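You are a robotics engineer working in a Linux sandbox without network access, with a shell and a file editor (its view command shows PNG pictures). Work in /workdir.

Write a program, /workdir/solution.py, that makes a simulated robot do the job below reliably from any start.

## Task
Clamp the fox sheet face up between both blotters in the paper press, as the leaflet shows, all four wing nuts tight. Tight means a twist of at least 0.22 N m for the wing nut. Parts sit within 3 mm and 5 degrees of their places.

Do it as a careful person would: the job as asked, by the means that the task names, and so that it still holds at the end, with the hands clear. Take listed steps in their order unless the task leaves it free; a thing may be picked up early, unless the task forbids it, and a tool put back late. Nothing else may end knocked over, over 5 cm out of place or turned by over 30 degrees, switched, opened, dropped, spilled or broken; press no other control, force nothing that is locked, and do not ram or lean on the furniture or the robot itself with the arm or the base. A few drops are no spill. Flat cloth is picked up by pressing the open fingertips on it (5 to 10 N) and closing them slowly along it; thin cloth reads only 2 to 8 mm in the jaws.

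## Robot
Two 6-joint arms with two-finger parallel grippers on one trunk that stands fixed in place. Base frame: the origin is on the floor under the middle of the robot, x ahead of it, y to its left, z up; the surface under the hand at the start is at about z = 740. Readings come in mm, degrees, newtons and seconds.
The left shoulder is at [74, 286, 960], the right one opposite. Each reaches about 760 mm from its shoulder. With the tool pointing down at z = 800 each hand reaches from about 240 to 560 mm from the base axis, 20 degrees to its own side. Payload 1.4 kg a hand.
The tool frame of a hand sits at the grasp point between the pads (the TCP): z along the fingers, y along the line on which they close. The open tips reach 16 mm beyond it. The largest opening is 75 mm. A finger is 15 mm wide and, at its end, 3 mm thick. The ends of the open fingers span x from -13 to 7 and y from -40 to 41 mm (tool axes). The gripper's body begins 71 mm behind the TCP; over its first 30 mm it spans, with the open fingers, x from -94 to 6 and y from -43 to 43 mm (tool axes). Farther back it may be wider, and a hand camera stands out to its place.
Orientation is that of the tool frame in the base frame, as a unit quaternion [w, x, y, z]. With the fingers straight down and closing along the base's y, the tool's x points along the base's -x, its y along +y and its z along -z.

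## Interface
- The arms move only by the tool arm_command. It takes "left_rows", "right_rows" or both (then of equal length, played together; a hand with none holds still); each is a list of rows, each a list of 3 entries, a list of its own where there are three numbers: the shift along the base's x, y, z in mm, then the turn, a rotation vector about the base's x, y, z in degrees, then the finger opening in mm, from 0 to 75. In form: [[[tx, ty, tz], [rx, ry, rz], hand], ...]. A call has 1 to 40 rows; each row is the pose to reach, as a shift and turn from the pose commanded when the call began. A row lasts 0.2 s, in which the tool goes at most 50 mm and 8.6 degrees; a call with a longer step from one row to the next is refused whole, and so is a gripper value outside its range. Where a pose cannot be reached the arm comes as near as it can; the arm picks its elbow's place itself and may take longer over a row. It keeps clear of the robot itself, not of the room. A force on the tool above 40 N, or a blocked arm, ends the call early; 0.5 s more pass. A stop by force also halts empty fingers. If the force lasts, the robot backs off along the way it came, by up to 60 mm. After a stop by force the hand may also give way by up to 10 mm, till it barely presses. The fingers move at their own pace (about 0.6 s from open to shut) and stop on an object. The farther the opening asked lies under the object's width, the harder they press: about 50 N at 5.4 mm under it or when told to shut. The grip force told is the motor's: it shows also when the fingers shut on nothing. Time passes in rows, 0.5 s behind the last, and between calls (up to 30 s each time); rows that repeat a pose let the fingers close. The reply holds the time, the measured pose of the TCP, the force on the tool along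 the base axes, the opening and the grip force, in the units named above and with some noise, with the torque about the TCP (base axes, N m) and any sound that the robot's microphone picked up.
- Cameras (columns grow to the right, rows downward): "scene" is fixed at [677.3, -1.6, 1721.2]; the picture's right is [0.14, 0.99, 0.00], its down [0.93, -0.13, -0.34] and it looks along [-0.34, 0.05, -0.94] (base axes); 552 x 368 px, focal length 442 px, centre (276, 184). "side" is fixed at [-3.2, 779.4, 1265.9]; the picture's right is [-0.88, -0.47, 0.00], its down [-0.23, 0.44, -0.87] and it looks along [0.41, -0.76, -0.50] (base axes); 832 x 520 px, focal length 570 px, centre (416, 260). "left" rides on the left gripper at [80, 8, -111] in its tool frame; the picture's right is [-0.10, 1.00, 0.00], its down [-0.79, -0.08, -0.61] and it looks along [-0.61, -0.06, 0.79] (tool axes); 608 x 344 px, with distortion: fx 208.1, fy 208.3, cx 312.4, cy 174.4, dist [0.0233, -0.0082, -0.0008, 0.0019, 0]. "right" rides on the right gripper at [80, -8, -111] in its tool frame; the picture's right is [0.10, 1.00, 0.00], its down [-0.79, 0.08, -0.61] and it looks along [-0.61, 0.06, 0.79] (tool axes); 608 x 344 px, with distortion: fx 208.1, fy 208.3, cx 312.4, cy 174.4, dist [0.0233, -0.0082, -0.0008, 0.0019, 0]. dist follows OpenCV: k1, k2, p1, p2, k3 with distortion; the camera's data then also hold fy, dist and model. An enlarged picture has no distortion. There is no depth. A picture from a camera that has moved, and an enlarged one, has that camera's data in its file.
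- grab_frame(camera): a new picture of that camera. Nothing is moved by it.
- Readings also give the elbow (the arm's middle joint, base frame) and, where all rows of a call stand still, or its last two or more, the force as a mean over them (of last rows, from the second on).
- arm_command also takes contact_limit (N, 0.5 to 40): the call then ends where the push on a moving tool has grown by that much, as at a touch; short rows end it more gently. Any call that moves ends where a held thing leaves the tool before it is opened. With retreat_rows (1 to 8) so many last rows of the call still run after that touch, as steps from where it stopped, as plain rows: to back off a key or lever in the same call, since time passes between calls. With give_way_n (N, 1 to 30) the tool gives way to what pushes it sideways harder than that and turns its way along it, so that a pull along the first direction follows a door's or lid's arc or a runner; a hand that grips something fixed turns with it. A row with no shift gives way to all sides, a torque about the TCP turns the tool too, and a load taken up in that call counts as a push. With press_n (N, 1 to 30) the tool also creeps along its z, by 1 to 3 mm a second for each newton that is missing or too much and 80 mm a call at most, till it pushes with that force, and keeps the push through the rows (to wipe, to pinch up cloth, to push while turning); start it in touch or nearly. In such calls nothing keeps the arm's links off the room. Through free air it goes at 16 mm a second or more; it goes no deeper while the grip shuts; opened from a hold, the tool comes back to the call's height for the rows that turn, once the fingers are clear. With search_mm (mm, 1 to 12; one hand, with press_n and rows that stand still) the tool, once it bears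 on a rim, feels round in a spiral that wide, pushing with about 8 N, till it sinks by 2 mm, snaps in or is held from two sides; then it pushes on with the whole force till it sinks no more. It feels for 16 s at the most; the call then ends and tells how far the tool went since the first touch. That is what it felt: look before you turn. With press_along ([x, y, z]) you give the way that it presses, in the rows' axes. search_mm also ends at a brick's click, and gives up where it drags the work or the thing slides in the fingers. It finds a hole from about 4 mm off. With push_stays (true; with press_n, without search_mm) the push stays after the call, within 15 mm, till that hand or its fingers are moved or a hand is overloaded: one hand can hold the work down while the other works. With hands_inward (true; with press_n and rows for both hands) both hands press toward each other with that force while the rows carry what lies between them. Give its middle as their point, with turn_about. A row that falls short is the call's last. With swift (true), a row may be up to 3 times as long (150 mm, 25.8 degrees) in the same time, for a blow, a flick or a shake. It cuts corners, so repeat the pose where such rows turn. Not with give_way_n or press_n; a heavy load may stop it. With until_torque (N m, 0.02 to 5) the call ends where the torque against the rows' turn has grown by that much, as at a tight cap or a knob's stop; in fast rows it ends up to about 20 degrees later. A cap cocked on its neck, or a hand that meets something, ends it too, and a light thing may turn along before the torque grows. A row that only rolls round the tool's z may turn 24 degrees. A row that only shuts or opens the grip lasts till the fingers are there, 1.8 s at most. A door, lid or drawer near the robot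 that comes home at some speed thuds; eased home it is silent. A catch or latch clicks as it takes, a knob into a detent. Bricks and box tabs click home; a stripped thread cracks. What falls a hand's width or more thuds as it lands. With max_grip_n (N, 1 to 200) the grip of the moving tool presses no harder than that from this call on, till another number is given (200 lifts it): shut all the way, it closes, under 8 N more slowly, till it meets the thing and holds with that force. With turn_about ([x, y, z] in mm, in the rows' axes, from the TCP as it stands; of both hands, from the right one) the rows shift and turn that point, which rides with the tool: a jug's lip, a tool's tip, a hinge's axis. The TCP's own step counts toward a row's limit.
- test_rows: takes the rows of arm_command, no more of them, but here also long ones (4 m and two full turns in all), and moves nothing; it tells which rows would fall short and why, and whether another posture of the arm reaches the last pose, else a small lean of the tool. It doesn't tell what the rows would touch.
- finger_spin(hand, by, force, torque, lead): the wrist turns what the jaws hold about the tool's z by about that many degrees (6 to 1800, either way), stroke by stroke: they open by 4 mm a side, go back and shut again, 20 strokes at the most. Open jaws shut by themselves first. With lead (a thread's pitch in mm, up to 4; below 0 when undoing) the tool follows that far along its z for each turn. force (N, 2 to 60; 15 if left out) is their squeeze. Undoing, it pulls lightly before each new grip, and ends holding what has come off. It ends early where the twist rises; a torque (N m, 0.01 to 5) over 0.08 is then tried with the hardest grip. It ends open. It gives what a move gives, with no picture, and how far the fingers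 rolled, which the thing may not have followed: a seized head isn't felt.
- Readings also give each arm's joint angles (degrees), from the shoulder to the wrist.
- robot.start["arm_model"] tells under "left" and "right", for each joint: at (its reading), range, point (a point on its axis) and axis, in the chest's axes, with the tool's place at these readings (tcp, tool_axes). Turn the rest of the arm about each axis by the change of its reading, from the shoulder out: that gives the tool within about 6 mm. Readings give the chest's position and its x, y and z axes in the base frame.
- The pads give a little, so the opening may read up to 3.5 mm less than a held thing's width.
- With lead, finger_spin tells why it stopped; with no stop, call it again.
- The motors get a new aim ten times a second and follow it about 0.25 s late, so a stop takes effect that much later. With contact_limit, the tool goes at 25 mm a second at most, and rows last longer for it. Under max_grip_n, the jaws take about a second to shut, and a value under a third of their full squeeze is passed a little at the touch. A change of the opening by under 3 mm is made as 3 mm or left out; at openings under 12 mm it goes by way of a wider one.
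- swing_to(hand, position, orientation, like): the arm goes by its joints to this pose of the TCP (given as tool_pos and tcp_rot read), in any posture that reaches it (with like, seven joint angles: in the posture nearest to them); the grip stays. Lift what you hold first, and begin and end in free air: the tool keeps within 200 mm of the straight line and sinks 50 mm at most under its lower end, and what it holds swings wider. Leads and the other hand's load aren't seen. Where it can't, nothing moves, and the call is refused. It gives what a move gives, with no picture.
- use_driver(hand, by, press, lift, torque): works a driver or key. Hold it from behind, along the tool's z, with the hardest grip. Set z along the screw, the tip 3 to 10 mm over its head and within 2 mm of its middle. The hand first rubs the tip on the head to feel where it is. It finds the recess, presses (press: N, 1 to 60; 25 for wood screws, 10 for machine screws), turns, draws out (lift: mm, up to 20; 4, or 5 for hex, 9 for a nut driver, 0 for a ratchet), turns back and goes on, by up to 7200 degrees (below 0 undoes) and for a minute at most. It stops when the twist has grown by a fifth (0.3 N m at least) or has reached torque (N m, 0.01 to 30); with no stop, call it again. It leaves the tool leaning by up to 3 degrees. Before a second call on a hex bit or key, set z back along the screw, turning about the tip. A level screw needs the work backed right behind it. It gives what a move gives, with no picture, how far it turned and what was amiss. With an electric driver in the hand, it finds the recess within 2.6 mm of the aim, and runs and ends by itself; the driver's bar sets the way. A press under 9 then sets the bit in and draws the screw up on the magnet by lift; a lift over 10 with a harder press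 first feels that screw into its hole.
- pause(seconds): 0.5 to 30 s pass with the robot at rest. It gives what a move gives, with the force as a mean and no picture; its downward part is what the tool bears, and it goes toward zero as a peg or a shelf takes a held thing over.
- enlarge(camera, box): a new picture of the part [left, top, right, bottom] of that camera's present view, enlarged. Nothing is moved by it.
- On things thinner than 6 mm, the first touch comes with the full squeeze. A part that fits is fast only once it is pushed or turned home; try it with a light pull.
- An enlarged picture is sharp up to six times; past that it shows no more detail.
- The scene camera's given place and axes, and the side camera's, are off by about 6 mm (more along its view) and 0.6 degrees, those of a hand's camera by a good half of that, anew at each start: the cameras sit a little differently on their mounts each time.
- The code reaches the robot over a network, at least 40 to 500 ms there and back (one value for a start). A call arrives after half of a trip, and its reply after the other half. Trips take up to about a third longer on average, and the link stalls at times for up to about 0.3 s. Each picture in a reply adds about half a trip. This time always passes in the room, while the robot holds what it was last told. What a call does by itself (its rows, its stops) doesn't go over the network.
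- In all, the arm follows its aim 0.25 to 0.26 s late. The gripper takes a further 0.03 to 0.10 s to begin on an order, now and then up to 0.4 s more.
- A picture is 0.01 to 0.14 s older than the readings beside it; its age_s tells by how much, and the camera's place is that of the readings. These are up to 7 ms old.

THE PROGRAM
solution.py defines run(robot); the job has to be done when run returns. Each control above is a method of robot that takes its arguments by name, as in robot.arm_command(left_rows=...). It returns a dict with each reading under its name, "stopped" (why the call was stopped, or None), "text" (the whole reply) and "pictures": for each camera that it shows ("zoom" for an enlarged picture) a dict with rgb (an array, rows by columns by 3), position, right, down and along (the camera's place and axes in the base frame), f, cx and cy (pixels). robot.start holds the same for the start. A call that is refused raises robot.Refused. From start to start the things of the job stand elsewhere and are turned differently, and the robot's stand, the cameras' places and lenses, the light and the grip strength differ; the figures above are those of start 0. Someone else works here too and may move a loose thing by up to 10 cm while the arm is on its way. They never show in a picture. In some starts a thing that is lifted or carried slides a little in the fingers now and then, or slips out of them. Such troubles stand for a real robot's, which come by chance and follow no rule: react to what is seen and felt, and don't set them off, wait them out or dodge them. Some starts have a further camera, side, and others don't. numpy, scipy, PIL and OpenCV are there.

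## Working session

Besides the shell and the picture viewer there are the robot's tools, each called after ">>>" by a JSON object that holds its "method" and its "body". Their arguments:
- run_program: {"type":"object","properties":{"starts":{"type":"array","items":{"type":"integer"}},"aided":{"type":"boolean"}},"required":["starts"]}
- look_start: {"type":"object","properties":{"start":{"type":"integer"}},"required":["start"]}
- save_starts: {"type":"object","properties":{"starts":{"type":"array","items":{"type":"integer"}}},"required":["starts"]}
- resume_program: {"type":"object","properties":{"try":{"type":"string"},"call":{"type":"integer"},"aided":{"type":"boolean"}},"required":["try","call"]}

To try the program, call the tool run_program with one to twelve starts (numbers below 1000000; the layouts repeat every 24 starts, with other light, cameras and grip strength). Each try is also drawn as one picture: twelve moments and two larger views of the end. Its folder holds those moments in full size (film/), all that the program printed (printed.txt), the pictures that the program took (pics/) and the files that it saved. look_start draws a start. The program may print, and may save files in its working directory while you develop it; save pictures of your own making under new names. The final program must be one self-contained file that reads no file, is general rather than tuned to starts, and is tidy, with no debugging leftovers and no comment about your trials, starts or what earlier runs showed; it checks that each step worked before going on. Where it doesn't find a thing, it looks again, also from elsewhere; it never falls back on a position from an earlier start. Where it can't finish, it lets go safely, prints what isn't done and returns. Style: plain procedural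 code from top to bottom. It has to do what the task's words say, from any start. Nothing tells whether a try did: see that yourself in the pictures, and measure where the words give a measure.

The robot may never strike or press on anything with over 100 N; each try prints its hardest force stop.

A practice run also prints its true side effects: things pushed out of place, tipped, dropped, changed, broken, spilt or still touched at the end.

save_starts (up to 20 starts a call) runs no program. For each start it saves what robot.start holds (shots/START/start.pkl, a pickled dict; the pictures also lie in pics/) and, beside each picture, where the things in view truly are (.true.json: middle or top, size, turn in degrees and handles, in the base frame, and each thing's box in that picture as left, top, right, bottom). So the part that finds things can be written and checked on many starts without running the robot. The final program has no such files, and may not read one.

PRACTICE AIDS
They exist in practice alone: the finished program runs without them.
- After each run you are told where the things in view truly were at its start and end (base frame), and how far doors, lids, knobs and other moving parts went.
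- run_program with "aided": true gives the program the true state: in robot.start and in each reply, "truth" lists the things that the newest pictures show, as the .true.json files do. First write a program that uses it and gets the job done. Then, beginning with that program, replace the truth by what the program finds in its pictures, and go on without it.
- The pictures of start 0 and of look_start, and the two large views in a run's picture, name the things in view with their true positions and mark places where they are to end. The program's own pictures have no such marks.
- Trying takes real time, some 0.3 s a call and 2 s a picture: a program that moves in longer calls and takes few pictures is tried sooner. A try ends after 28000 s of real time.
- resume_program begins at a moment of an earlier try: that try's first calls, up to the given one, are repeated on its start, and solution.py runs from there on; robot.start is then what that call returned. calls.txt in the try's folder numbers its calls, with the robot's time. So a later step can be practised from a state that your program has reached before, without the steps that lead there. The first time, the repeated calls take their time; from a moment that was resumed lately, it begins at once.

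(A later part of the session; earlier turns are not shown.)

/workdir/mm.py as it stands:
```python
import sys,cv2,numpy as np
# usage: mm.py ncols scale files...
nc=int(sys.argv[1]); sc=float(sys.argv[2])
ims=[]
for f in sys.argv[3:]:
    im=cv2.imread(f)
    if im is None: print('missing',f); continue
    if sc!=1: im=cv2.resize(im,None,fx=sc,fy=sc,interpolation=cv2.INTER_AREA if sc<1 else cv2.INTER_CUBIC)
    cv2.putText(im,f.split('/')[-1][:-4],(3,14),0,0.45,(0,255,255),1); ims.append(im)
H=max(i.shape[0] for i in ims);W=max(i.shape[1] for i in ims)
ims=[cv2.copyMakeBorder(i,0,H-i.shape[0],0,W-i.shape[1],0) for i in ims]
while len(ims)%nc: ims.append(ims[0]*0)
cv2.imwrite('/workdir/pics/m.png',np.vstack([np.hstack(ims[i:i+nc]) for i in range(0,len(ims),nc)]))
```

View /workdir/pics/m.png

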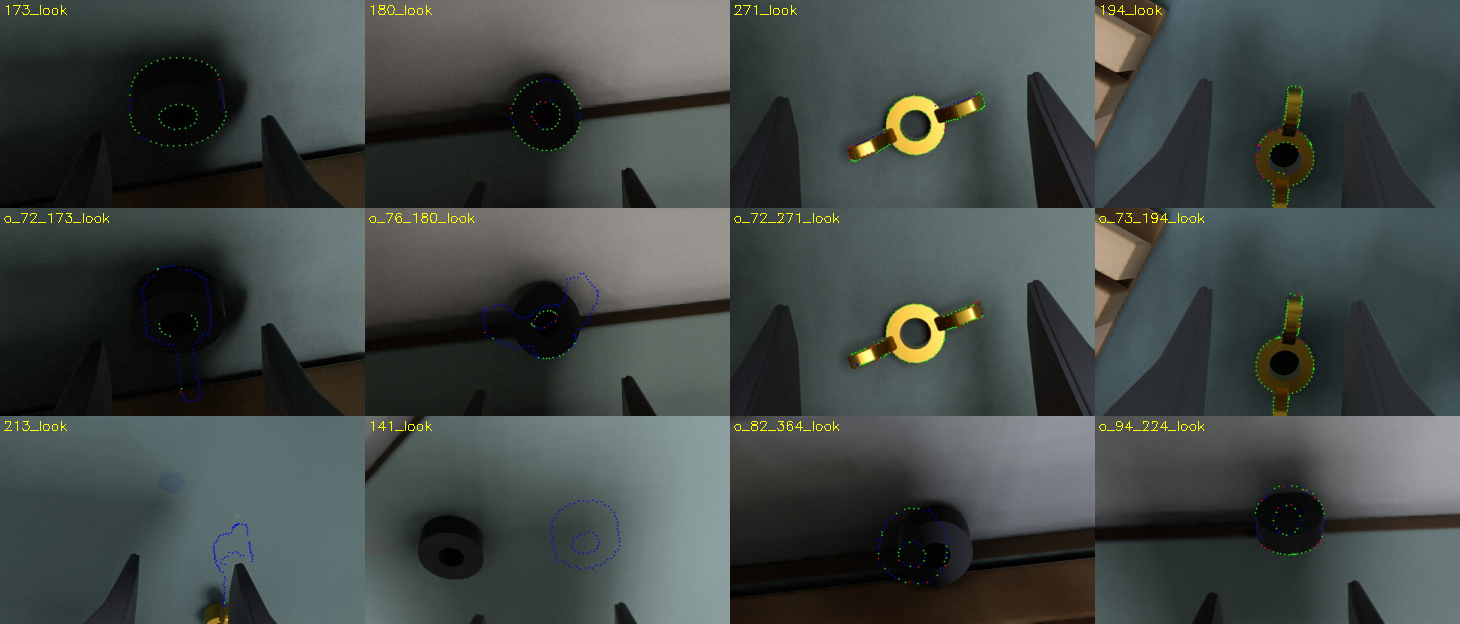

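```bash
cd /workdir && grep -n -B7 -A4 "passed its limit" runs/060_start92/log.txt | cut -c1-220 | head -30; for s in 90 93; do grep -B6 -A1 "does not stand" runs/060_start$s/log.txt | cut -c1-170; done; grep -B8 -A1 "did not close" runs/060_start92/log.txt runs/060_start85/log.txt | cut -d- -f2- | cut -c1-150;  grep -B8 "TROUBLE put_nuts" runs/060_start94/log.txt runs/060_start88/log.txt | cut -d- -f2- | cut -c1-150
```

```text
612-[1242 #842] bear -1.08 [-1.3 -0.2  4.6]
613-[1246 #845] 252_look [ 2.08 -0.15 -0.1   0.25 -0.55  0.94] 0.79
614-[1246 #845] MOVE right [ 363.37 -292.24  755.36] 90.95 (180, 29) -28 [ 372.2  -208.37  771.41]
615-[1247 #846] regain right False [ 1.04 -0.71 -1.05 -0.36 -0.04  0.08]
616-[1249 #848] 253_look [ 0.89 -0.14 -0.49  0.21  0.21  0.1 ] 0.77
617-[1252 #852] 254_look [ 0.05  0.26 -0.02 -0.44  0.32 -0.19] 0.74
618-[1255 #853] down [ 0.77 -0.4   0.02  0.07 -0.49 -0.06] [-2.  -0.2  8. ]
619:[1256 #854]    >> arm_command stops so far: 1, the hardest at 40 N | stopped in row 1 (right hand): the force on the tool passed its limit at 40 N (the readings are from after the stop); the commanded pose is now the
620-[1256 #854] gap 46.60 39.50
621-[1256 #854] TROUBLE put_nuts Trouble('the fingers did not close on the part as they should')
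622-[1256 #854] snapshot trouble854
623-[1257 #855]    >> pause stops so far: 1, the hardest at 40 N
[1695 #1042] 307_nut -0.02 -133.66 0.93
[1695 #1042] TIGHTEN 0 0.05 True 58.33
[1697 #1044] TRUE [391.0, 222.0] -89.00 [('otter', [0.0, -1.0, -5.0], -1.0, 1), ('otter', [0.0, -1.0, -2.0], 1.0, 1), ('plate', [0.0, 0.0, 18.0], 0.0, 1)]
[1698 #1045] regain left False [ 0.12 -0.57 -0.35 -0.07  0.1  -0.02]
[1700 #1047] 308_washer [-7.92 15.17 -4.  ] 0.40
[1700 #1047] 309_nut -6.41 96.95 0.21
[1700 #1047] TROUBLE tighten_nuts Trouble('a nut does not stand on its stud as it should')
[1700 #1047] snapshot trouble1047
[1988 #1176] 329_nut -1.22 -148.64 0.64
[1988 #1176] TIGHTEN 2 0 True 1.36
[1990 #1178] TRUE [436.0, 219.0] -109.00 [('otter', [-1.0, -1.0, -5.0], -1.0, 1), ('otter', [-1.0, -1.0, -2.0], 0.0, 1), ('plate', [-2.0, 0.0, 18.0], 0.0, 1)]
[1991 #1179] regain left False [-0.65  0.42 -0.19  0.13  0.15 -0.01]
[1994 #1181] 330_washer [ 1.9   8.91 -4.  ] 0.39
[1994 #1181] 331_nut 3.24 177.19 0.11
[1994 #1181] TROUBLE tighten_nuts Trouble('a nut does not stand on its stud as it should')
[1994 #1181] snapshot trouble1181
[1246 #845] 252_look [ 2.08 -0.15 -0.1   0.25 -0.55  0.94] 0.79
[1246 #845] MOVE right [ 363.37 -292.24  755.36] 90.95 (180, 29) -28 [ 372.2  -208.37  771.41]
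[1247 #846] regain right False [ 1.04 -0.71 -1.05 -0.36 -0.04  0.08]
[1249 #848] 253_look [ 0.89 -0.14 -0.49  0.21  0.21  0.1 ] 0.77
[1252 #852] 254_look [ 0.05  0.26 -0.02 -0.44  0.32 -0.19] 0.74
[1255 #853] down [ 0.77 -0.4   0.02  0.07 -0.49 -0.06] [-2.  -0.2  8. ]
[1256 #854]    >> arm_command stops so far: 1, the hardest at 40 N | stopped in row 1 (right hand): the force on the tool passed its limit at 40 N (th
[1256 #854] gap 46.60 39.50
runs/060_start92/log.txt:[1256 #854] TROUBLE put_nuts Trouble('the fingers did not close on the part as they should')
[1256 #854] snapshot trouble854
-
[1823 #1434] regain right False [-0.34  0.3  -0.24  0.07 -0.01 -0.12]
[1828 #1436] 457_look [ 5.34  1.82  0.18  8.51  7.63 -4.14] 0.79
[1834 #1443] settle gave up [-1.47  0.06 -1.9   0.41  0.41 -0.02]
[1834 #1444] 458_look [ 0.43 -0.31  0.    0.06  0.36  0.7 ] 0.70
[1838 #1446] bear -2.37 [-1.9 -1.8  5.2]
[1839 #1447] bear -2.91 [-1.3 -2.6  6.8]
[1839 #1447] down [ 4.79  4.14 -2.91  1.31 -1.59  0.31] [-1.3 -2.6  6.8]
[1840 #1448] gap 0.00 39.50
runs/060_start85/log.txt:[1840 #1448] TROUBLE put_nuts Trouble('the fingers did not close on the part as they should')
[1840 #1448] snapshot trouble1448
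[1347 #1022] snapshot down3
[1347 #1022] MOVE left [ 328.79 -189.12  755.83] 90.84 (180, 41) -28 [341.44 -78.28 771.17]
[1348 #1023] regain left False [ 0.34 -0.5   0.37 -0.1  -0.07 -0.15]
[1351 #1025] 317_look [-3.07 -2.3   2.22 -1.97  6.48 -1.37] 0.74
[1354 #1029] 318_look [ 0.42 -0.32  0.05 -0.22 -0.19  0.42] 0.69
[1358 #1031] bear -0.49 [-0.1  2.2  2.2]
[1358 #1031] down [ 1.29 -1.37 -0.49 -0.5   0.02  0.19] [-0.1  2.2  2.2]
[1359 #1032] gap 16.60 39.50
runs/060_start94/log.txt:[1359 #1032] TROUBLE put_nuts Trouble('the fingers did not close on the part as they should')
-
[1380 #744] 211_washer [ 4.57  1.29 -4.  ] 0.93
[1380 #744] 212_nut 0.79 63.34 0.75
[1382 #746] TRUE [371.0, 128.0] -94.00 [('otter', [2.0, 0.0, -5.0], -1.0, 0), ('otter', [2.0, -1.0, -2.0], 0.0, 0), ('sheet', [2.0, -1.0, -4.0], 0.0, 
[1382 #746] snapshot down3
[1382 #746] MOVE right [ 338.98 -244.32  747.57] 0.34 (0, 5) 5 [398.32 -45.55 765.5 ]
[1384 #747] regain left False [-0.68 -0.17 -0.   -0.02 -0.05 -0.13]
[1391 #749] regain right False [-0.54  0.38 -0.69  0.25  0.17 -0.02]
[1395 #751] 213_look [14.34 26.64 -0.    0.1   0.07  0.98] 0.01
runs/060_start88/log.txt:[1395 #751] TROUBLE put_nuts Trouble('a part is not where it was seen')
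```

```bash
cd /workdir && python3 mm.py 2 1 runs/060_start90/dbg/308_washer.jpg runs/060_start90/dbg/309_nut.jpg runs/060_start93/dbg/330_washer.jpg runs/060_start93/dbg/331_nut.jpg; grep -E "_washer|_nut |TIGHTEN" runs/060_start90/log.txt | tail -42 | cut -c1-100 | head -30
```

```text
[1728 #1073] 318_nut -0.03 -135.01 0.89
[1728 #1073] TIGHTEN 0 0 True 1.29
[1733 #1078] 319_washer [-0.18 -3.12 -4.  ] 0.92
[1733 #1078] 320_nut -0.05 63.29 0.86
[1754 #1084] 321_washer [-0.65  0.08 -4.  ] 1.00
[1754 #1084] 322_nut -0.09 62.42 0.99
[1754 #1084] TIGHTEN 2 0 False 0.87
[1760 #1089] 323_washer [-0.98 -0.1  -4.  ] 0.90
[1760 #1089] 324_nut -0.79 -8.20 0.83
[1793 #1103] 325_washer [ 1.78  1.26 -4.  ] 0.95
[1793 #1103] 326_nut -0.83 59.17 0.85
[1793 #1103] TIGHTEN 1 0 True 112.63
[1798 #1108] 327_washer [-3.84 -0.57 -4.  ] 0.87
[1798 #1108] 328_nut -1.06 38.95 0.72
[1807 #1115] 329_washer [ 0.41 -0.45 -4.  ] 0.94
[1807 #1115] 330_nut -0.34 36.52 0.43
[1807 #1115] TIGHTEN 3 0 True 2.44
[1812 #1120] 331_washer [ 1.78 -1.69 -4.  ] 0.83
[1812 #1120] 332_nut 0.04 -137.21 0.82
[1820 #1126] 333_washer [ 0.35 -0.04 -4.  ] 0.98
[1820 #1126] 334_nut -0.05 -137.61 0.94
[1820 #1126] TIGHTEN 0 0.04 True 0.41
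[1825 #1131] 335_washer [-2.   4.9 -4. ] 0.81
[1825 #1131] 336_nut -0.44 62.17 0.88
[1846 #1139] 337_washer [-0.98  0.75 -4.  ] 1.00
[1846 #1139] 338_nut -0.31 122.25 0.91
[1846 #1139] TIGHTEN 2 0 True 119.92
[1853 #1144] 339_washer [ 3.9   7.68 -4.  ] 0.84
[1853 #1144] 340_nut -0.94 57.68 0.79
[1864 #1150] 341_washer [ 2.46  2.09 -4.  ] 1.00
```

View /workdir/pics/m.png

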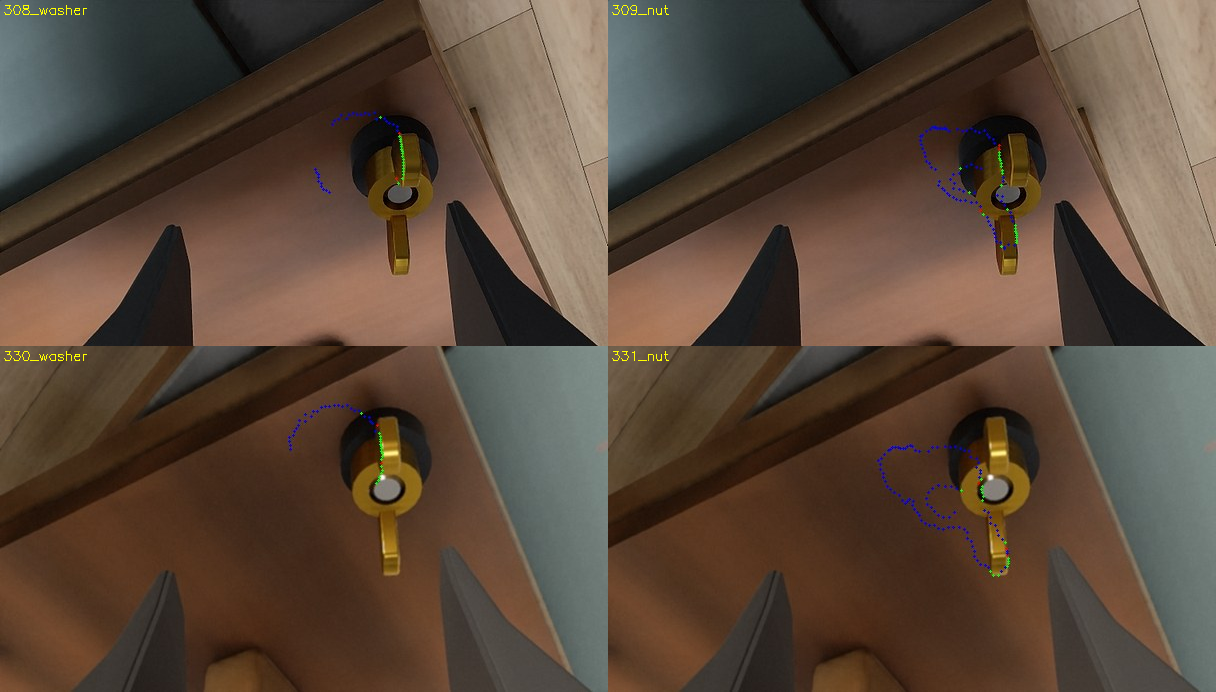

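```bash
cd /workdir && wc -l src/*.py && cat src/e_survey.py
```

```text
   128 src/a_geom.py
   404 src/b_arm.py
   170 src/c_vis.py
   208 src/d_shapes.py
   107 src/dev.py
   358 src/e_survey.py
    76 src/f_cal.py
   106 src/g_grip.py
   441 src/h_sheets.py
   179 src/i_plate.py
   225 src/j_small.py
   180 src/k_nuts.py
   262 src/l_moving.py
   266 src/m_steps.py
  3110 total
# ---------------------------------------------------------------- finding the things

MAP = np.stack(np.meshgrid(np.arange(180, 820, 2.0), np.arange(-600, 820, 2.0), indexing="ij"), -1)
# Where the sheets stand in their rack, in the order in which they are laid.
SLOTS = [(BLOTTER, 2, 67), (FOX, 49, 57.5), (BLOTTER, -48, 67)]


def new_part(kind, T, state="loose"):
    return SimpleNamespace(kind=kind, T=T, state=state, offset=np.zeros(3))


def box_of(part):
    return part.T @ flat(*part.kind.middle), part.kind.half


def stud_foot(i):
    return apply(job.base, STUDS[i])


def obstacles():
    """Boxes (pose, half sizes) round everything that the arms must keep clear of."""
    if not job.surveyed:
        return {"unknown": (flat(750, 0, 750), (500, 1200, 130))}
    boxes = {"trunk": (np.eye(4), TRUNK),
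             "table": (job.board @ flat(200, 0, -58), (410, 1200, 50)),
             "board": (job.board @ flat(0, 0, -20), (*BOARD, 20)),
             "leaflet": (job.board @ pose(rot(Y, 31), [255, 60, 120]), (6, 270, 165)),
             "shirts": (job.board @ flat(100, -850, 40), (250, 380, 60)),
             "base": (job.base @ flat(0, 0, -11), (*PRESS, 11)),
             "rack": (job.rack @ flat(0, 0, 14), (50, 70, 14))}
    for i, stud in enumerate(STUDS):
        boxes["stud%d" % i] = (job.base @ flat(*stud + STUD_HEIGHT / 2 * Z), (4, 4, STUD_HEIGHT / 2))
    if job.plate.state != "held":
        boxes["plate"] = (job.plate.T @ flat(0, 0, PLATE_THICK / 2), (*PRESS, PLATE_THICK / 2))
        boxes["handle"] = (job.plate.T @ flat(0, 0, HANDLE_TOP / 2), (*HANDLE, HANDLE_TOP / 2))
    for part in job.sheets + job.washers + job.nuts:
        if part.state != "held":
            boxes[name_of(part)] = box_of(part)
    return boxes


def name_of(part):
    return "handle" if part is job.plate else "part%d" % id(part)


def map_points(z):
    return np.dstack([MAP, np.full(MAP.shape[:2], z)])


def top_down(view, z):
    """The view drawn as a map of the level z, and which of the map's cells it shows."""
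    return sample(view.image, project(view, map_points(z))), in_sight(view, map_points(z))


def masked_mean(values, mask, kernel):
    total, weight = (cv2.filter2D(a.astype("f4"), -1, kernel.astype("f4"), borderType=cv2.BORDER_CONSTANT)
                     for a in (values * mask, mask))
    return total / np.maximum(weight, 0.5 * kernel.sum())


def peaks(score, apart, count):
    """Map cells of the highest scores, at least so many mm apart."""
    score, cells = score.copy(), []
    for _ in range(count):
        cell = np.unravel_index(score.argmax(), score.shape)
        if score[cell] > 0:
            cells.append(cell)
        score[np.linalg.norm(MAP - MAP[cell], axis=2) < apart] = 0
    return cells


def rectangles(evidence, half, z, yaws, allowed, count):
    """Poses of the rectangles that best match a map of evidence for (1) and against (-1) them."""
    reach = 2 * int(np.hypot(*half) / 2) + 20
    offsets = np.stack(np.meshgrid(*[np.arange(-reach, reach + 1, 2.0)] * 2, indexing="ij"), -1)
    scores = []
    for yaw in yaws:
        beyond = (np.abs(offsets @ rot(Z, yaw)[:2, :2]) - half).max(-1)
        kernel = np.where(beyond < 0, 1, -1.0 * (beyond < 18)).astype("f4")
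        scores.append(cv2.filter2D(evidence.astype("f4"), -1, kernel, borderType=cv2.BORDER_CONSTANT))
    scores = np.array(scores)
    return [flat(*MAP[cell], z, yaws[scores[:, cell[0], cell[1]].argmax()])
            for cell in peaks(scores.max(0) * allowed, 150, count)]


def over_board(points, margin):
    return (np.abs(apply(inv(job.board), points)[..., :2]) < np.add(BOARD, margin)).all(-1)


def find_board(view):
    image, shown = top_down(view, BOARD_Z)
    bare = shown & (woody(image) < 0.2) & (bluish(image) < 0.2) & (image[..., 1] > 30)
    near = (np.abs(MAP - [490, 100]) < [200, 350]).all(-1)
    table, board = np.percentile(greenness(image)[bare & near], [15, 85])
    evidence = (2 * ramp(greenness(image), table, board) - 1) * bare
    boards = rectangles(evidence, BOARD, BOARD_Z, np.arange(-8, 8.1, 1), near, 1)
    if not boards:
        raise Trouble("the drawing board was not found")
    rim = [along_sides(corners(BOARD), 40) + (green_inside,)]
    job.board = fit(view, boards[0], rim, [10, 10, 0.01, 0.01, 0.01, 2], [6, 4, 2])[0]


def wooden_rectangles(view):
    image, shown = top_down(view, 762)
    wood = np.maximum(woody(image), bluish(image) * (job.sheets[0].state == "laid"))
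    evidence = (2 * wood - 1) * shown * (apply(inv(job.board), map_points(762))[..., 0] > -BOARD[0] - 25)
    return rectangles(evidence, PRESS, 762, np.arange(0, 180, 5), over_board(map_points(762), 60), 3)


def whole_board(margin):
    return apply(job.board, corners(np.add(BOARD, margin)))


def locate_base(view, guess, reach):
    return locate(view, BASE, swivelled(guess, (0, -4, 4)), reach, [30, 30, 30, 5, 5, 5])


def locate_plate(view, guess, reach):
    """The plate as it lies like the guess, or tilted from that where this fits clearly better."""
    guesses = nudged(best_overlaps(view, PLATE, swivelled(guess, (0, -4, 4)), reach)[0])
    level, level_fit = best_fit(view, PLATE, guesses, 5, [30, 30, 3, 0.3, 0.3, 5], 0.94)
    tilted, tilted_fit = best_fit(view, PLATE, [level] + guesses, 5, [30, 30, 4, 3, 3, 5], max(0.85, level_fit - 0.02))
    return (tilted, tilted_fit) if tilted_fit > level_fit + 0.03 else (level, level_fit)


def find_base(view):
    """The base by the outline on its top; once its height is known, also by its rim, as sheets may hide that outline."""
    for T in wooden_rectangles(view):
        close, T = scene_view(apply(T, corners(PRESS)), 35), levelled(T, BASE_Z)
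        if job.base is None:
            base, found = locate_base(close, T, 30)
        else:
            base, found = locate(close, RIMMED_BASE, swivelled(T, (0, -4, 4)), 30, [30, 30, 0.02, 0.02, 0.02, 5])
        show("base", close, T[:3, 3], found)  # DEV
        if found > 0.6:
            return base
    return None


def find_plate(view):
    """The plate on the board or, once it is laid, on the press."""
    laid = job.plate.state == "laid"
    for T in wooden_rectangles(view):
        if laid or np.linalg.norm((T - job.base)[:2, 3]) > 120:
            close = scene_view(apply(T, corners(PRESS)), 35)
            plate, found = locate_plate(close, levelled(T, job.plate.T[2, 3] if laid else BOARD_Z), 30)
            show("plate", close, T[:3, 3], found)  # DEV
            if found > 0.55:
                return plate
    return None


def slot_pose(rack, index):
    kind, y, z = SLOTS[index]
    return rack @ pose(rot(X, 2 if kind is FOX else -2) @ np.c_[-X, Z, Y], [0, y, z])


def find_rack(view):
    """Finds the rack by the blotters that stand in it; returns its pose or None."""
    standing = [i for i in (0, 2) if job.sheets[i].state == "racked"]
    blotters = make_kind([apply(slot_pose(np.eye(4), i), BLOTTER.body[0]) for i in standing], bluish, blue_inside, 5)
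    image, shown = top_down(view, 830)
    allowed = shown & over_board(map_points(830), 30) & (box_distance(job.base, (*PRESS, 99), map_points(830)) > 30)
    for cell in peaks(cv2.GaussianBlur((bluish(image) * allowed).astype("f4"), (0, 0), 20), 100, 2):
        guesses = [flat(*MAP[cell], BOARD_Z, yaw) @ flat(*-blotters.middle * [1, 1, 0]) for yaw in range(-24, 25, 4)]
        close = scene_view(apply(guesses[6], np.vstack(blotters.body)), 45)
        rack, found = locate(close, blotters, guesses, 45, [30, 30, 2, 1, 1, 5])
        show("rack", close, rack[:3, 3], heading(rack[:3, 0]), found)  # DEV
        if found > 0.35:
            return levelled(rack, BOARD_Z)
    return None


def hidden_by_things(view, z, on_plate):
    """Which cells of the map of the level z are covered by the large things or hidden behind them."""
    bodies = [apply(job.plate.T, PLATE.body[1]), apply(job.rack, block((70, 70), 0, 28))]
    bodies += [apply(sheet.T, sheet.kind.body[0]) for sheet in job.sheets if sheet.state == "racked"]
    bodies += [apply(job.base, cylinder(20, 0, 45) + stud) for stud in STUDS]
    bodies += [] if on_plate else [apply(job.base, BASE.body[0]), apply(job.plate.T, PLATE.body[0])]
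    mask = np.zeros(view.image.shape[:2], "u1")
    for body in bodies + view.screens:
        if apply(inv(view.T), body)[:, 2].min() > 20:
            cv2.fillConvexPoly(mask, cv2.convexHull(project(view, body).astype("i4")), 1)
    return sample(mask.astype("f4"), project(view, map_points(z))) > 0.1


def over_plate(points):
    return (np.abs(apply(inv(job.plate.T), points)[..., :2]) < PRESS).all(-1)


def floor_at(points, margin=0):
    """The height of what bears things at these points, with the board grown by the margin."""
    level = np.where(over_board(points, margin), BOARD_Z, TABLE_Z)
    return np.where(over_plate(points), job.plate.T[2, 3] + PLATE_THICK, level)


def resting(kind, R, point, level):
    """The pose of a part that is turned as R and rests on the level with its middle over the point."""
    T = pose(R, point - R @ kind.middle)
    return shifted(T, (level - apply(T, np.vstack(kind.body))[:, 2].min()) * Z)


def resting_poses(kind, point):
    """Groups of the ways in which a nut or a washer can lie at this place, the likeliest first."""
    levels = sorted({float(floor_at(point, margin)) for margin in (-14, 14)}, reverse=True)
    if kind is NUT:
        return [[resting(kind, rot(Z, yaw) @ rot(X, -tilt), point, level)
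                 for tilt in tilts for yaw in range(0, 360 if tilt % 180 else 180, 15)]
                for level in levels for tilts in ((0, 90), (121, 180))]
    poses = [resting(kind, np.eye(3), point, level) for level in levels]
    local = apply(inv(job.board), point)
    for axis in np.flatnonzero(np.abs(np.abs(local[:2]) - BOARD) < 14):
        across = np.cross(Z, job.board[:3, axis] * np.sign(local[axis]))
        poses += [pose(rot(across, tilt), [*point[:2], BOARD_Z + 1.5]) for tilt in (22, 40)]
    return [poses]


def press_in_front(view, point):
    """The body of the press, if that can hide a part which stands beside it at this point."""
    eye, spot = apply(inv(job.base), [view.T[:3, 3], point])[:, :2]
    beside = np.abs(spot) > PRESS
    if not beside.any() or (beside & (eye * np.sign(spot) > PRESS)).any():
        return []
    return [apply(job.base, block(PRESS, -17, (stack_height(3) + PLATE_THICK) * job.closed))]


def locate_small(view, kind, point, reach, likely=()):
    """The pose of a nut or a washer near the point, and how well it fits both the view and what it rests on.

    A hand's camera knows its own height less well than the fixed one, so it also goes by the part's apparent size.
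    """
    def rated(guess, spread):
        T, found = best_fit(view, kind, [guess], 1 + reach / 6, spread)
        body = apply(T, np.vstack(kind.body))
        sunk, floating = (floor_at(body, -3) - body[:, 2]).max(), (body[:, 2] - floor_at(body, 3)).min()
        return T, found - 0.3 * ramp(max(sunk, floating) - doubt, 0, 4)

    view.screens = view.screens + press_in_front(view, point)
    give = 4 if kind is NUT else 2 if floor_at(point, -14) == floor_at(point, 14) else 10
    doubt, depth, levels = (3, 1.5, [0]) if view.T[2, 3] > 1400 else (18, 5, [0, -10, 10])
    best = (None, -1.0)
    for guesses in [[shifted(T, z * Z)] for T in likely for z in levels] + resting_poses(kind, point):
        for guess in best_overlaps(view, kind, guesses, reach)[:4] + guesses[:1]:
            T, found = rated(guess, [20, 20, depth, give, give, 15])
            best = (T, found) if found > best[1] + 0.03 else best
            if best[1] > 0.85:
                break
        if best[1] > 0.85:
            break
    else:
        leaning, found = rated(best[0], [20, 20, 2 * depth, 20, 20, 15])
        best = (leaning, found) if found > best[1] + 0.12 else best
    fit(view, best[0], kind, [0.01] * 6, [2])  # DEV
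    return best


def find_small(view, look, kind, parts, on_plate=False):
    """Adds to the parts the loose nuts or washers that the view shows, each confirmed by a closer look."""
    z = job.plate.T[2, 3] + PLATE_THICK + 6 if on_plate else BOARD_Z + 6
    image, shown = top_down(view, z)
    shown &= ~hidden_by_things(view, z, on_plate) & (over_plate(map_points(z)) == on_plate)
    radius = np.hypot(*np.mgrid[-30:31:2, -30:31:2])
    inner = 10 if kind is WASHER else 14
    values = kind.likeness(image)
    score = (masked_mean(values, shown, radius < inner)
             - masked_mean(values, shown, (radius > inner + 4) & (radius < inner + 12)))
    if kind is WASHER and not on_plate:
        score *= 1 - ramp(cv2.blur(brassy(image).astype("f4"), (9, 9)), 0.05, 0.2)
    local = apply(inv(job.board), map_points(z))
    allowed = shown & over_board(map_points(z), 130) & (local[..., 0] > -BOARD[0] - 45) & (local[..., 0] < BOARD[0] + 22)
    for cell in peaks((score - 0.08) * allowed, 20, 14):
        if len(parts) == 4:
            break
        if any(np.linalg.norm(MAP[cell] - box_of(part)[0][:2, 3]) < 14 for part in parts):
            continue
        point = np.r_[MAP[cell], z]
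        close = look(point, 35)
        T, found = locate_small(close, kind, point, 14)
        show("small", close, MAP[cell], score[cell], T[:3, 3], tilt_of(T), found)  # DEV
        if found > 0.55 and all(np.linalg.norm(T[:3, 3] - part.T[:3, 3]) > 12 for part in parts):
            parts.append(new_part(kind, T))


def viewpoints():
    """Wide views of the board, each with a way to look closer: from the fixed camera, then from the hands."""
    for _ in range(2):
        yield scene_view(whole_board(100), 0), scene_view
    for arm, y in ((job.arms[0], 430), (job.arms[0], 130), (job.arms[1], -130), (job.arms[1], -330)):
        if not arm.held:
            travel(arm, pose(pointing_down(0, -20), [370, y, 960]), 75)
            yield hand_view(arm, whole_board(100), 0), lambda points, pad: hand_view(arm, points, pad)
            park(arm)


def search(finder, name):
    for view, _ in viewpoints():
        T = finder(view)
        if T is not None:
            return T
    raise Trouble("the %s was not found" % name)


def search_small(kind, parts, everywhere):
    """Finds the loose washers or nuts anew."""
    parts[:] = [part for part in parts if part.state != "loose"]
    for view, look in viewpoints():
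        for on_plate in (False, True):
            if len(parts) < 4:
                find_small(view, look, kind, parts, on_plate)
        if len(parts) == 4 or not everywhere:
            return


def press_parts():
    return [part for part in job.sheets + [job.plate] + job.washers + job.nuts if part.state in ("laid", "on")]


def press_is_at(base):
    """Notes a new place of the base and of all that is on it; the base looks the same from both ends."""
    base = base @ flat(0, 0, 0, 180 * (base[:3, 0] @ job.base[:3, 0] < 0))
    for part in press_parts():
        part.T = base @ inv(job.base) @ part.T
    job.base = base


def level_camera():
    """Finds the board and the base, and corrects the fixed camera so that the base is level and at its height."""
    find_board(scene_view(map_points(BOARD_Z)[::30, ::30], 0))
    base = search(find_base, "press base")
    job.base = levelled(base, BASE_Z)
    job.scene_pose = job.base @ inv(base) @ job.scene_pose
    find_board(scene_view(whole_board(100), 0))


def survey():
    """Finds all the things where they are now."""
    for arm in job.arms:
        park(arm)
    if job.base is None:
        level_camera()
    elif job.plate.state == "laid":
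        plate = levelled(search(find_plate, "press"), BASE_Z)
        press_is_at(plate)
    else:
        press_is_at(levelled(search(find_base, "press base"), BASE_Z))
    if job.plate.state == "loose":
        job.plate.T = search(find_plate, "plate")
    if job.sheets[2].state == "racked":
        job.rack = search(find_rack, "rack of sheets")
    for i, sheet in enumerate(job.sheets):
        sheet.T = slot_pose(job.rack, i) if sheet.state == "racked" else sheet.T
    if job.closed:
        check_studs()
    search_small(WASHER, job.washers, job.plate.state == "laid")
    search_small(NUT, job.nuts, job.plate.state == "laid")
    job.surveyed = True
```

```bash
cd /workdir && cat src/j_small.py && cat src/g_grip.py
```

```text
# ---------------------------------------------------------------- washers and nuts in the hand

# With this lean the wrist stands over the fingertips, so the arm hardly moves as they turn.
SPIN_LEAN = 11


def lies_flat(part):
    return tilt_of(part.T) < 14


def underside(kind):
    return kind.middle[2] - kind.half[2]


def grip_size(part, turn=0):
    """The part's width where it is gripped, and the opening with which the fingers come."""
    if part.kind is WASHER:
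        return 22, 36
    if turn % 180:
        width = np.ptp(apply(part.T, np.vstack(NUT.body)) @ grip_pose(part, turn, 0)[:3, 1])
        return width, width + 12
    return (16, 30) if lies_flat(part) else (39.5, 54)


def grip_pose(part, turn, lean, back=0):
    """The tool round a washer, the hub of a standing nut or the wing tips of a lying one; it may stay back by some mm."""
    T = part.T
    if lies_flat(part):
        bottom = apply(T, underside(part.kind) * Z)
        point, yaw, level = bottom + 4 * Z, heading(T[:3, 0]), bottom[2]
    elif part.kind is WASHER:
        point, yaw, level = apply(T, 3 * Z), heading(T[:3, 2]), max(BOARD_Z, T[2, 3] - 9)
    else:
        point, yaw, level = apply(T, 12 * Z), heading(T[:3, 0]) + 90, apply(T, np.vstack(NUT.body))[:, 2].min()
    return tips_round(point - back * rot(Z, yaw + turn)[:, 0], pointing_down(yaw + turn, lean), level)


def roomiest(arm, choices, opening, skip, lift=45):
    """Of the choices (tool pose, yaw), the room to spare and the yaw of the best; the wrist is rather left straight."""
    rated = []
    for T, yaw in choices:
        room = min(15, room_for(arm, T, opening, skip, lift=lift))
        rated.append((room - abs(joints_for(arm, T)[0][5]) / 200 + whim() * (room > 4), room, yaw))
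    return max(rated)[1:]


def best_grip(arm, part, lean, original=None):
    """The room to spare and the turn of the best grip with this lean; a part may be a stand-in for its original."""
    turns = range(0, 360, 20) if part.kind is WASHER and lies_flat(part) else (0, 180)
    return roomiest(arm, [(grip_pose(part, turn, lean), turn) for turn in turns], grip_size(part)[1], [name_of(original or part)])


def pick_small(arm, part, turn, lean, back=0):
    """Takes a washer or a nut, unless the hand's camera shows it lying otherwise than was thought; tells which."""
    width, opening = grip_size(part, turn)
    travel(arm, shifted(grip_pose(part, turn, lean, back), 42 * Z), opening)
    if not look_at(arm, part, 18):
        return False
    above = shifted(grip_pose(part, turn, lean, back), (np.ptp(apply(part.T, np.vstack(part.kind.body))[:, 2]) + 4) * Z)
    checked(glide(arm, above))
    settle(arm, above, 1.2)
    if not look_at(arm, part, 6):
        checked(rise(arm, 25))
        return False
    T = grip_pose(part, turn, lean, back)
    bear_down(arm, T)
    log("down", between(T, tool_pose(arm)), arm.force)  # DEV
    if tool_pose(arm)[2, 3] > T[2, 3] + 4:
        raise Trouble("the fingers did not get down beside the part")
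    take_hold(arm, part, width, width - 3 if back or part.kind is NUT and turn % 180 else 3.5)
    carry(arm, inv(T) @ part.T)
    checked(send(arm, [forward(arm, arm.q)]))
    checked(rise(arm, 35))
    return True


def in_tool_axes(arm, view):
    back = inv(tool_pose(arm))
    return SimpleNamespace(**{**vars(view), "T": back @ view.T, "screens": [apply(back, body) for body in view.screens]})


def see_hold(arm, view):
    """Measures how the small part lies in the hand; that it has sunk or tipped is believed only where it is plain."""
    view, kind = in_tool_axes(arm, view), arm.held.kind
    hold, found = best_fit(view, kind, [shifted(arm.hold, x * X) for x in (0, 2, -2, -5)], 2.5, [4, 0.3, 0.02, 0.05, 0.05, 3], 0.75)
    sunk, sunk_fit = best_fit(view, kind, [hold, shifted(hold, [-2, 0, 3])], 2.5, [4, 0.3, 2, 0.05, 0.05, 3], max(0.7, found))
    tipped, tipped_fit = best_fit(view, kind, [sunk], 2.5, [4, 0.3, 2, 0.05, 8, 3])
    show("hold", view, hold[:3, 3], found, sunk[:3, 3], sunk_fit, between(arm.hold, tipped)[4], tipped_fit)  # DEV
    if abs(sunk[2, 3] - hold[2, 3]) > 2 and sunk_fit > found + 0.03:
        hold, found = sunk, sunk_fit
    if abs(between(hold, tipped)[4]) > 3 and tipped_fit > found + 0.1:
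        hold, found = tipped, tipped_fit
    if found < 0.4:
        raise Trouble("the part is no longer in the hand as it was")
    carry(arm, hold)


# ---------------------------------------------------------------- putting parts on the studs

def new_seats():
    """For each stud, in crosswise order: the parts on it, and how far its nut has come."""
    return [SimpleNamespace(index=i, washer=None, nut=None, down=False, tight=False) for i in (0, 2, 1, 3)]


def stud_tip(seat, base=None):
    return apply(job.base if base is None else base, STUDS[seat.index] + STUD_HEIGHT * Z)


def bare_length(seat):
    return STUD_HEIGHT - stack_height(3) - PLATE_THICK - (8 if seat.washer else 0)


def bare_stud(seat):
    """The stud as far as it shows, in axes at its tip."""
    length = bare_length(seat)
    marks = [circle(-length * Z, 11, 40) + (dark_inside,)] if seat.washer else []
    return make_kind([np.vstack([cylinder(4, -length, -1), circle(0 * Z, 3, 32)[0]])], steely, any_edge, 0.8, marks)


def on_stud(seat, yaw, lean, base=None):
    """The tool pose in which the hand holds a part that is all the way down on the stud."""
    bottom = stud_tip(seat, base) - bare_length(seat) * Z
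    return tips_round(bottom + 4 * Z, pointing_down(yaw, lean), bottom[2])


def names_at(seat):
    return ["stud%d" % seat.index] + [name_of(part) for part in (seat.washer, seat.nut) if part]


def best_approach(arm, seat, lean):
    """The room to spare and the yaw with which a washer is best put on this stud."""
    yaws = heading(stud_tip(seat) - arm.root) + np.arange(-100, 101, 20)
    return roomiest(arm, [(on_stud(seat, yaw, lean), yaw) for yaw in yaws], 36, names_at(seat), 60)


def find_stud(view, seat, tip, reach):
    T, found = locate(view, bare_stud(seat), [flat(*tip)], reach, [reach, reach, 0.4, 0.01, 0.01, 0.01])
    show("stud", view, T[:3, 3] - tip, found)  # DEV
    if found < 0.4:
        raise Trouble("a stud is not where it was seen")
    return T[:3, 3]


def see_stud(arm, seat, tip, reach):
    """Measures in one picture the part in the hand and the stud below it; returns the stud's tip."""
    body = np.vstack(arm.held.kind.body)
    view = hand_view(arm, np.vstack([apply(tool_pose(arm) @ arm.hold, body), tip, tip - 20 * Z]), reach + 6)
    see_hold(arm, view)
    view.screens += [apply(tool_pose(arm) @ arm.hold, piece) for piece in arm.held.kind.body]
    return find_stud(view, seat, tip, reach)


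def holding_over(arm, tip, yaw, gap):
    """The tool pose that holds the part level and its underside gap mm over the tip."""
    R = inv(arm.hold)[:3, :3]
    T = flat(*tip + (gap - underside(arm.held.kind)) * Z, yaw - heading(-R[:, 0]))
    return T @ inv(arm.hold)


def gap_over(arm, tip):
    return apply(tool_pose(arm) @ arm.hold, underside(arm.held.kind) * Z) - tip


def landing(arm, tip):
    """How far from the tip the held part comes down when the arm dips."""
    gap = gap_over(arm, tip)
    return (gap + (gap[2] + 0.5) * dip_way(arm))[:2]


def line_up(arm, seat, tip, yaw, aside):
    """Aims the held part, from just above, at the stud, guided by the hand's camera; returns the stud's tip."""
    hover = shifted(holding_over(arm, tip, yaw, 0), -7 * dip_way(arm))
    checked(glide(arm, hover, speed=10))
    for _ in range(4):
        if not 3 < gap_over(arm, tip)[2] < 11 or np.hypot(*landing(arm, tip)) > 4:
            settle(arm, shifted(holding_over(arm, tip, yaw, 0), -7 * dip_way(arm)), 3, 3)
        trim(arm, lambda: landing(arm, tip) - aside)
        tip = see_stud(arm, seat, tip, 3)
        log("lined", landing(arm, tip), gap_over(arm, tip)[2])  # DEV
        if np.hypot(*landing(arm, tip) - aside) < 0.7:
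            break
    return tip


def touch_downs(arm, seat, yaw):
    """Lets the held part down on the stud, again and again with a slightly other aim; yields the stud's tip."""
    travel(arm, holding_over(arm, stud_tip(seat), yaw, 28))
    tip = see_stud(arm, seat, stud_tip(seat), 18)
    for ahead, across in ((0, 0), (0, 0), (1.3, 0), (-1.3, 0), (0, 1.3), (0, -1.3)):
        tip = line_up(arm, seat, tip, yaw, (rot(Z, yaw) @ [ahead, across, 0])[:2])
        dip(arm, gap_over(arm, tip)[2] + 10)
        log("touch", gap_over(arm, tip), arm.force)  # DEV
        yield tip
        checked(rise(arm, 10 - gap_over(arm, tip)[2], 5))
    raise Trouble("a washer or a nut does not go on its stud")


def washer_place(seat, tip):
    return flat(*tip - (bare_length(seat) - 4) * Z)


def washer_is_on(view, seat, tip):
    """Whether the view shows a washer lying round this stud, which had none."""
    place = washer_place(seat, tip)
    view.screens.append(apply(flat(*tip), cylinder(4.5, 4 - bare_length(seat), 0)))
    T, found = best_fit(view, WASHER, [place], 3, [2, 2, 0.05, 0.05, 0.05, 0.05])
    show("seated", view, between(place, T), found)  # DEV
    return found > 0.45 and np.linalg.norm(between(place, T)[:2]) < 4


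def fit_washer(arm, seat, yaw):
    for tip in touch_downs(arm, seat, yaw):
        if gap_over(arm, tip)[2] > -4:
            push(arm, -4 * Z)
        if gap_over(arm, tip)[2] < -4:
            break
    checked(glide(arm, holding_over(arm, tip, yaw, 2 - bare_length(seat)), speed=5))
    washer = arm.held
    let_go(arm, 36)
    checked(rise(arm, 35))
    if not washer_is_on(hand_view(arm, washer_place(seat, tip)[:3, 3], 28), seat, tip):
        raise Trouble("a washer did not stay on its stud")
    washer.T, washer.state, seat.washer = washer_place(seat, stud_tip(seat)), "on", washer


# ---------------------------------------------------------------- taking and holding

TIP_CORNERS = np.array([[6.0, 0, 17], [-5.5, 0, 17]])


def tips_round(point, R, level):
    """The tool pose with the very ends of the fingers round the point and down on the level."""
    T = pose(R, point - R @ [0.3 + 4 * -R[2, 0], 0, 13])
    return shifted(T, (level - apply(T, TIP_CORNERS)[:, 2].min()) * Z)


def room_along(arm, poses):
    return min(joints_for(arm, T)[1] for T in poses)


def off_trunk(arm, q, opening):
    """The room between the trunk and a hand that bears down at q, going by the readings as the robot itself does."""
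    balls = tool_balls(shifted(forward(arm, q), -10 * Z), opening)
    return (box_distance(np.eye(4), TRUNK, balls[:, :3]) - balls[:, 3]).min()


def off_board_edge(T, ends):
    """The room between the board's edge and the ends of the fingers, where they go down to the table beside it."""
    tip = apply(T, 17 * Z)
    if tip[2] > BOARD_Z - 2 or over_board(tip, 0):
        return 99
    return (box_distance(*obstacles()["board"], ends[:, :3] - (tip[2] - TABLE_Z) * Z) - ends[:, 3]).min()


def room_for(arm, T, opening, skip, load=None, lift=45):
    """How much room to spare the hand has at T and above it; the fingers' ends may be on the surface."""
    q, room = joints_for(arm, T)
    if room > 1:
        room = min(room, joints_for(arm, shifted(T, lift * Z))[1] + 1)
    if room <= 1:
        return room - 1
    balls = arm_balls(arm, q, opening, load)
    ends = np.linalg.norm(balls[:, :3] - apply(T, 17 * Z), axis=1) < opening / 2 + 22
    floors = ("table", "board", "base", "plate")
    return min(room - 1, clearance(balls[~ends], skip) - 5, 2 * clearance(balls[ends], tuple(skip) + floors) - 3,
               4 * clearance(balls[ends] + [0, 0, 7, 0], skip) - 6, 2 * off_board_edge(T, balls[ends]) - 3,
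               off_trunk(arm, q, opening))


def look_at(arm, part, reach):
    """Finds a washer or a nut anew with the hand's camera; tells whether it lies about as was thought."""
    view = hand_view(arm, apply(part.T, np.vstack(part.kind.body)), max(reach, 10) + 4)
    T, found = locate_small(view, part.kind, apply(part.T, part.kind.middle), reach, [part.T])
    show("look", view, between(part.T, T), found, guess=part.T)  # DEV
    if found < 0.5:
        raise Trouble("a part is not where it was seen")
    change, part.T = between(part.T, T), T
    return np.linalg.norm(change[:3]) < 16 and np.linalg.norm(change[3:]) < 20


def rise(arm, height, speed=15):
    return glide(arm, shifted(tool_pose(arm), height * Z), speed=speed)


def push(arm, shift, speed=4):
    """Shifts the commanded pose, whatever the tool meets: the soft arm then presses or drags."""
    count = int(np.linalg.norm(shift) / speed) + 1
    return checked(send(arm, [shifted(arm.command, shift * (i + 1) / count) for i in range(count)]))


def bear_down(arm, T, depth=4):
    """Goes straight to T and on downward until the soft arm rests lightly on what is there."""
    checked(glide(arm, T, shifted(T, -depth * Z), speed=7))
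    for _ in range(4):
        before = tool_pose(arm)[2, 3]
        if before > T[2, 3] - depth + 3.5 and arm.force[2] > 2.5:
            return
        push(arm, -3 * Z)
        log("bear", tool_pose(arm)[2, 3] - T[2, 3], arm.force)  # DEV
        if before - tool_pose(arm)[2, 3] < 0.6:
            return


def take_hold(arm, part, width, slack=3.5):
    """Shuts the fingers on a part and notes how it lies in the hand."""
    gap = fingers(arm, 0)
    log("gap", gap, width)  # DEV
    if not width - slack - 1 < gap < width + 1.5:
        raise Trouble("the fingers did not close on the part as they should")
    arm.held, arm.hold, part.state = part, inv(tool_pose(arm)) @ part.T, "held"
    carry(arm, arm.hold)


def carry(arm, hold):
    half = arm.held.kind.half
    step = max(8, half.max() / 4)
    points = box_points(np.maximum(half - 3, 0), step) + arm.held.kind.middle
    arm.hold, arm.load = hold, np.c_[apply(hold, points), np.full(len(points), 3.0)]


def holder_of(part):
    return next(arm for arm in job.arms if arm.held is part)


def let_go(arm, opening, state="loose"):
    fingers(arm, opening)
    if arm.held:
        arm.held.T, arm.held.state = tool_pose(arm) @ arm.hold, state
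    arm.held = arm.hold = arm.load = None
```

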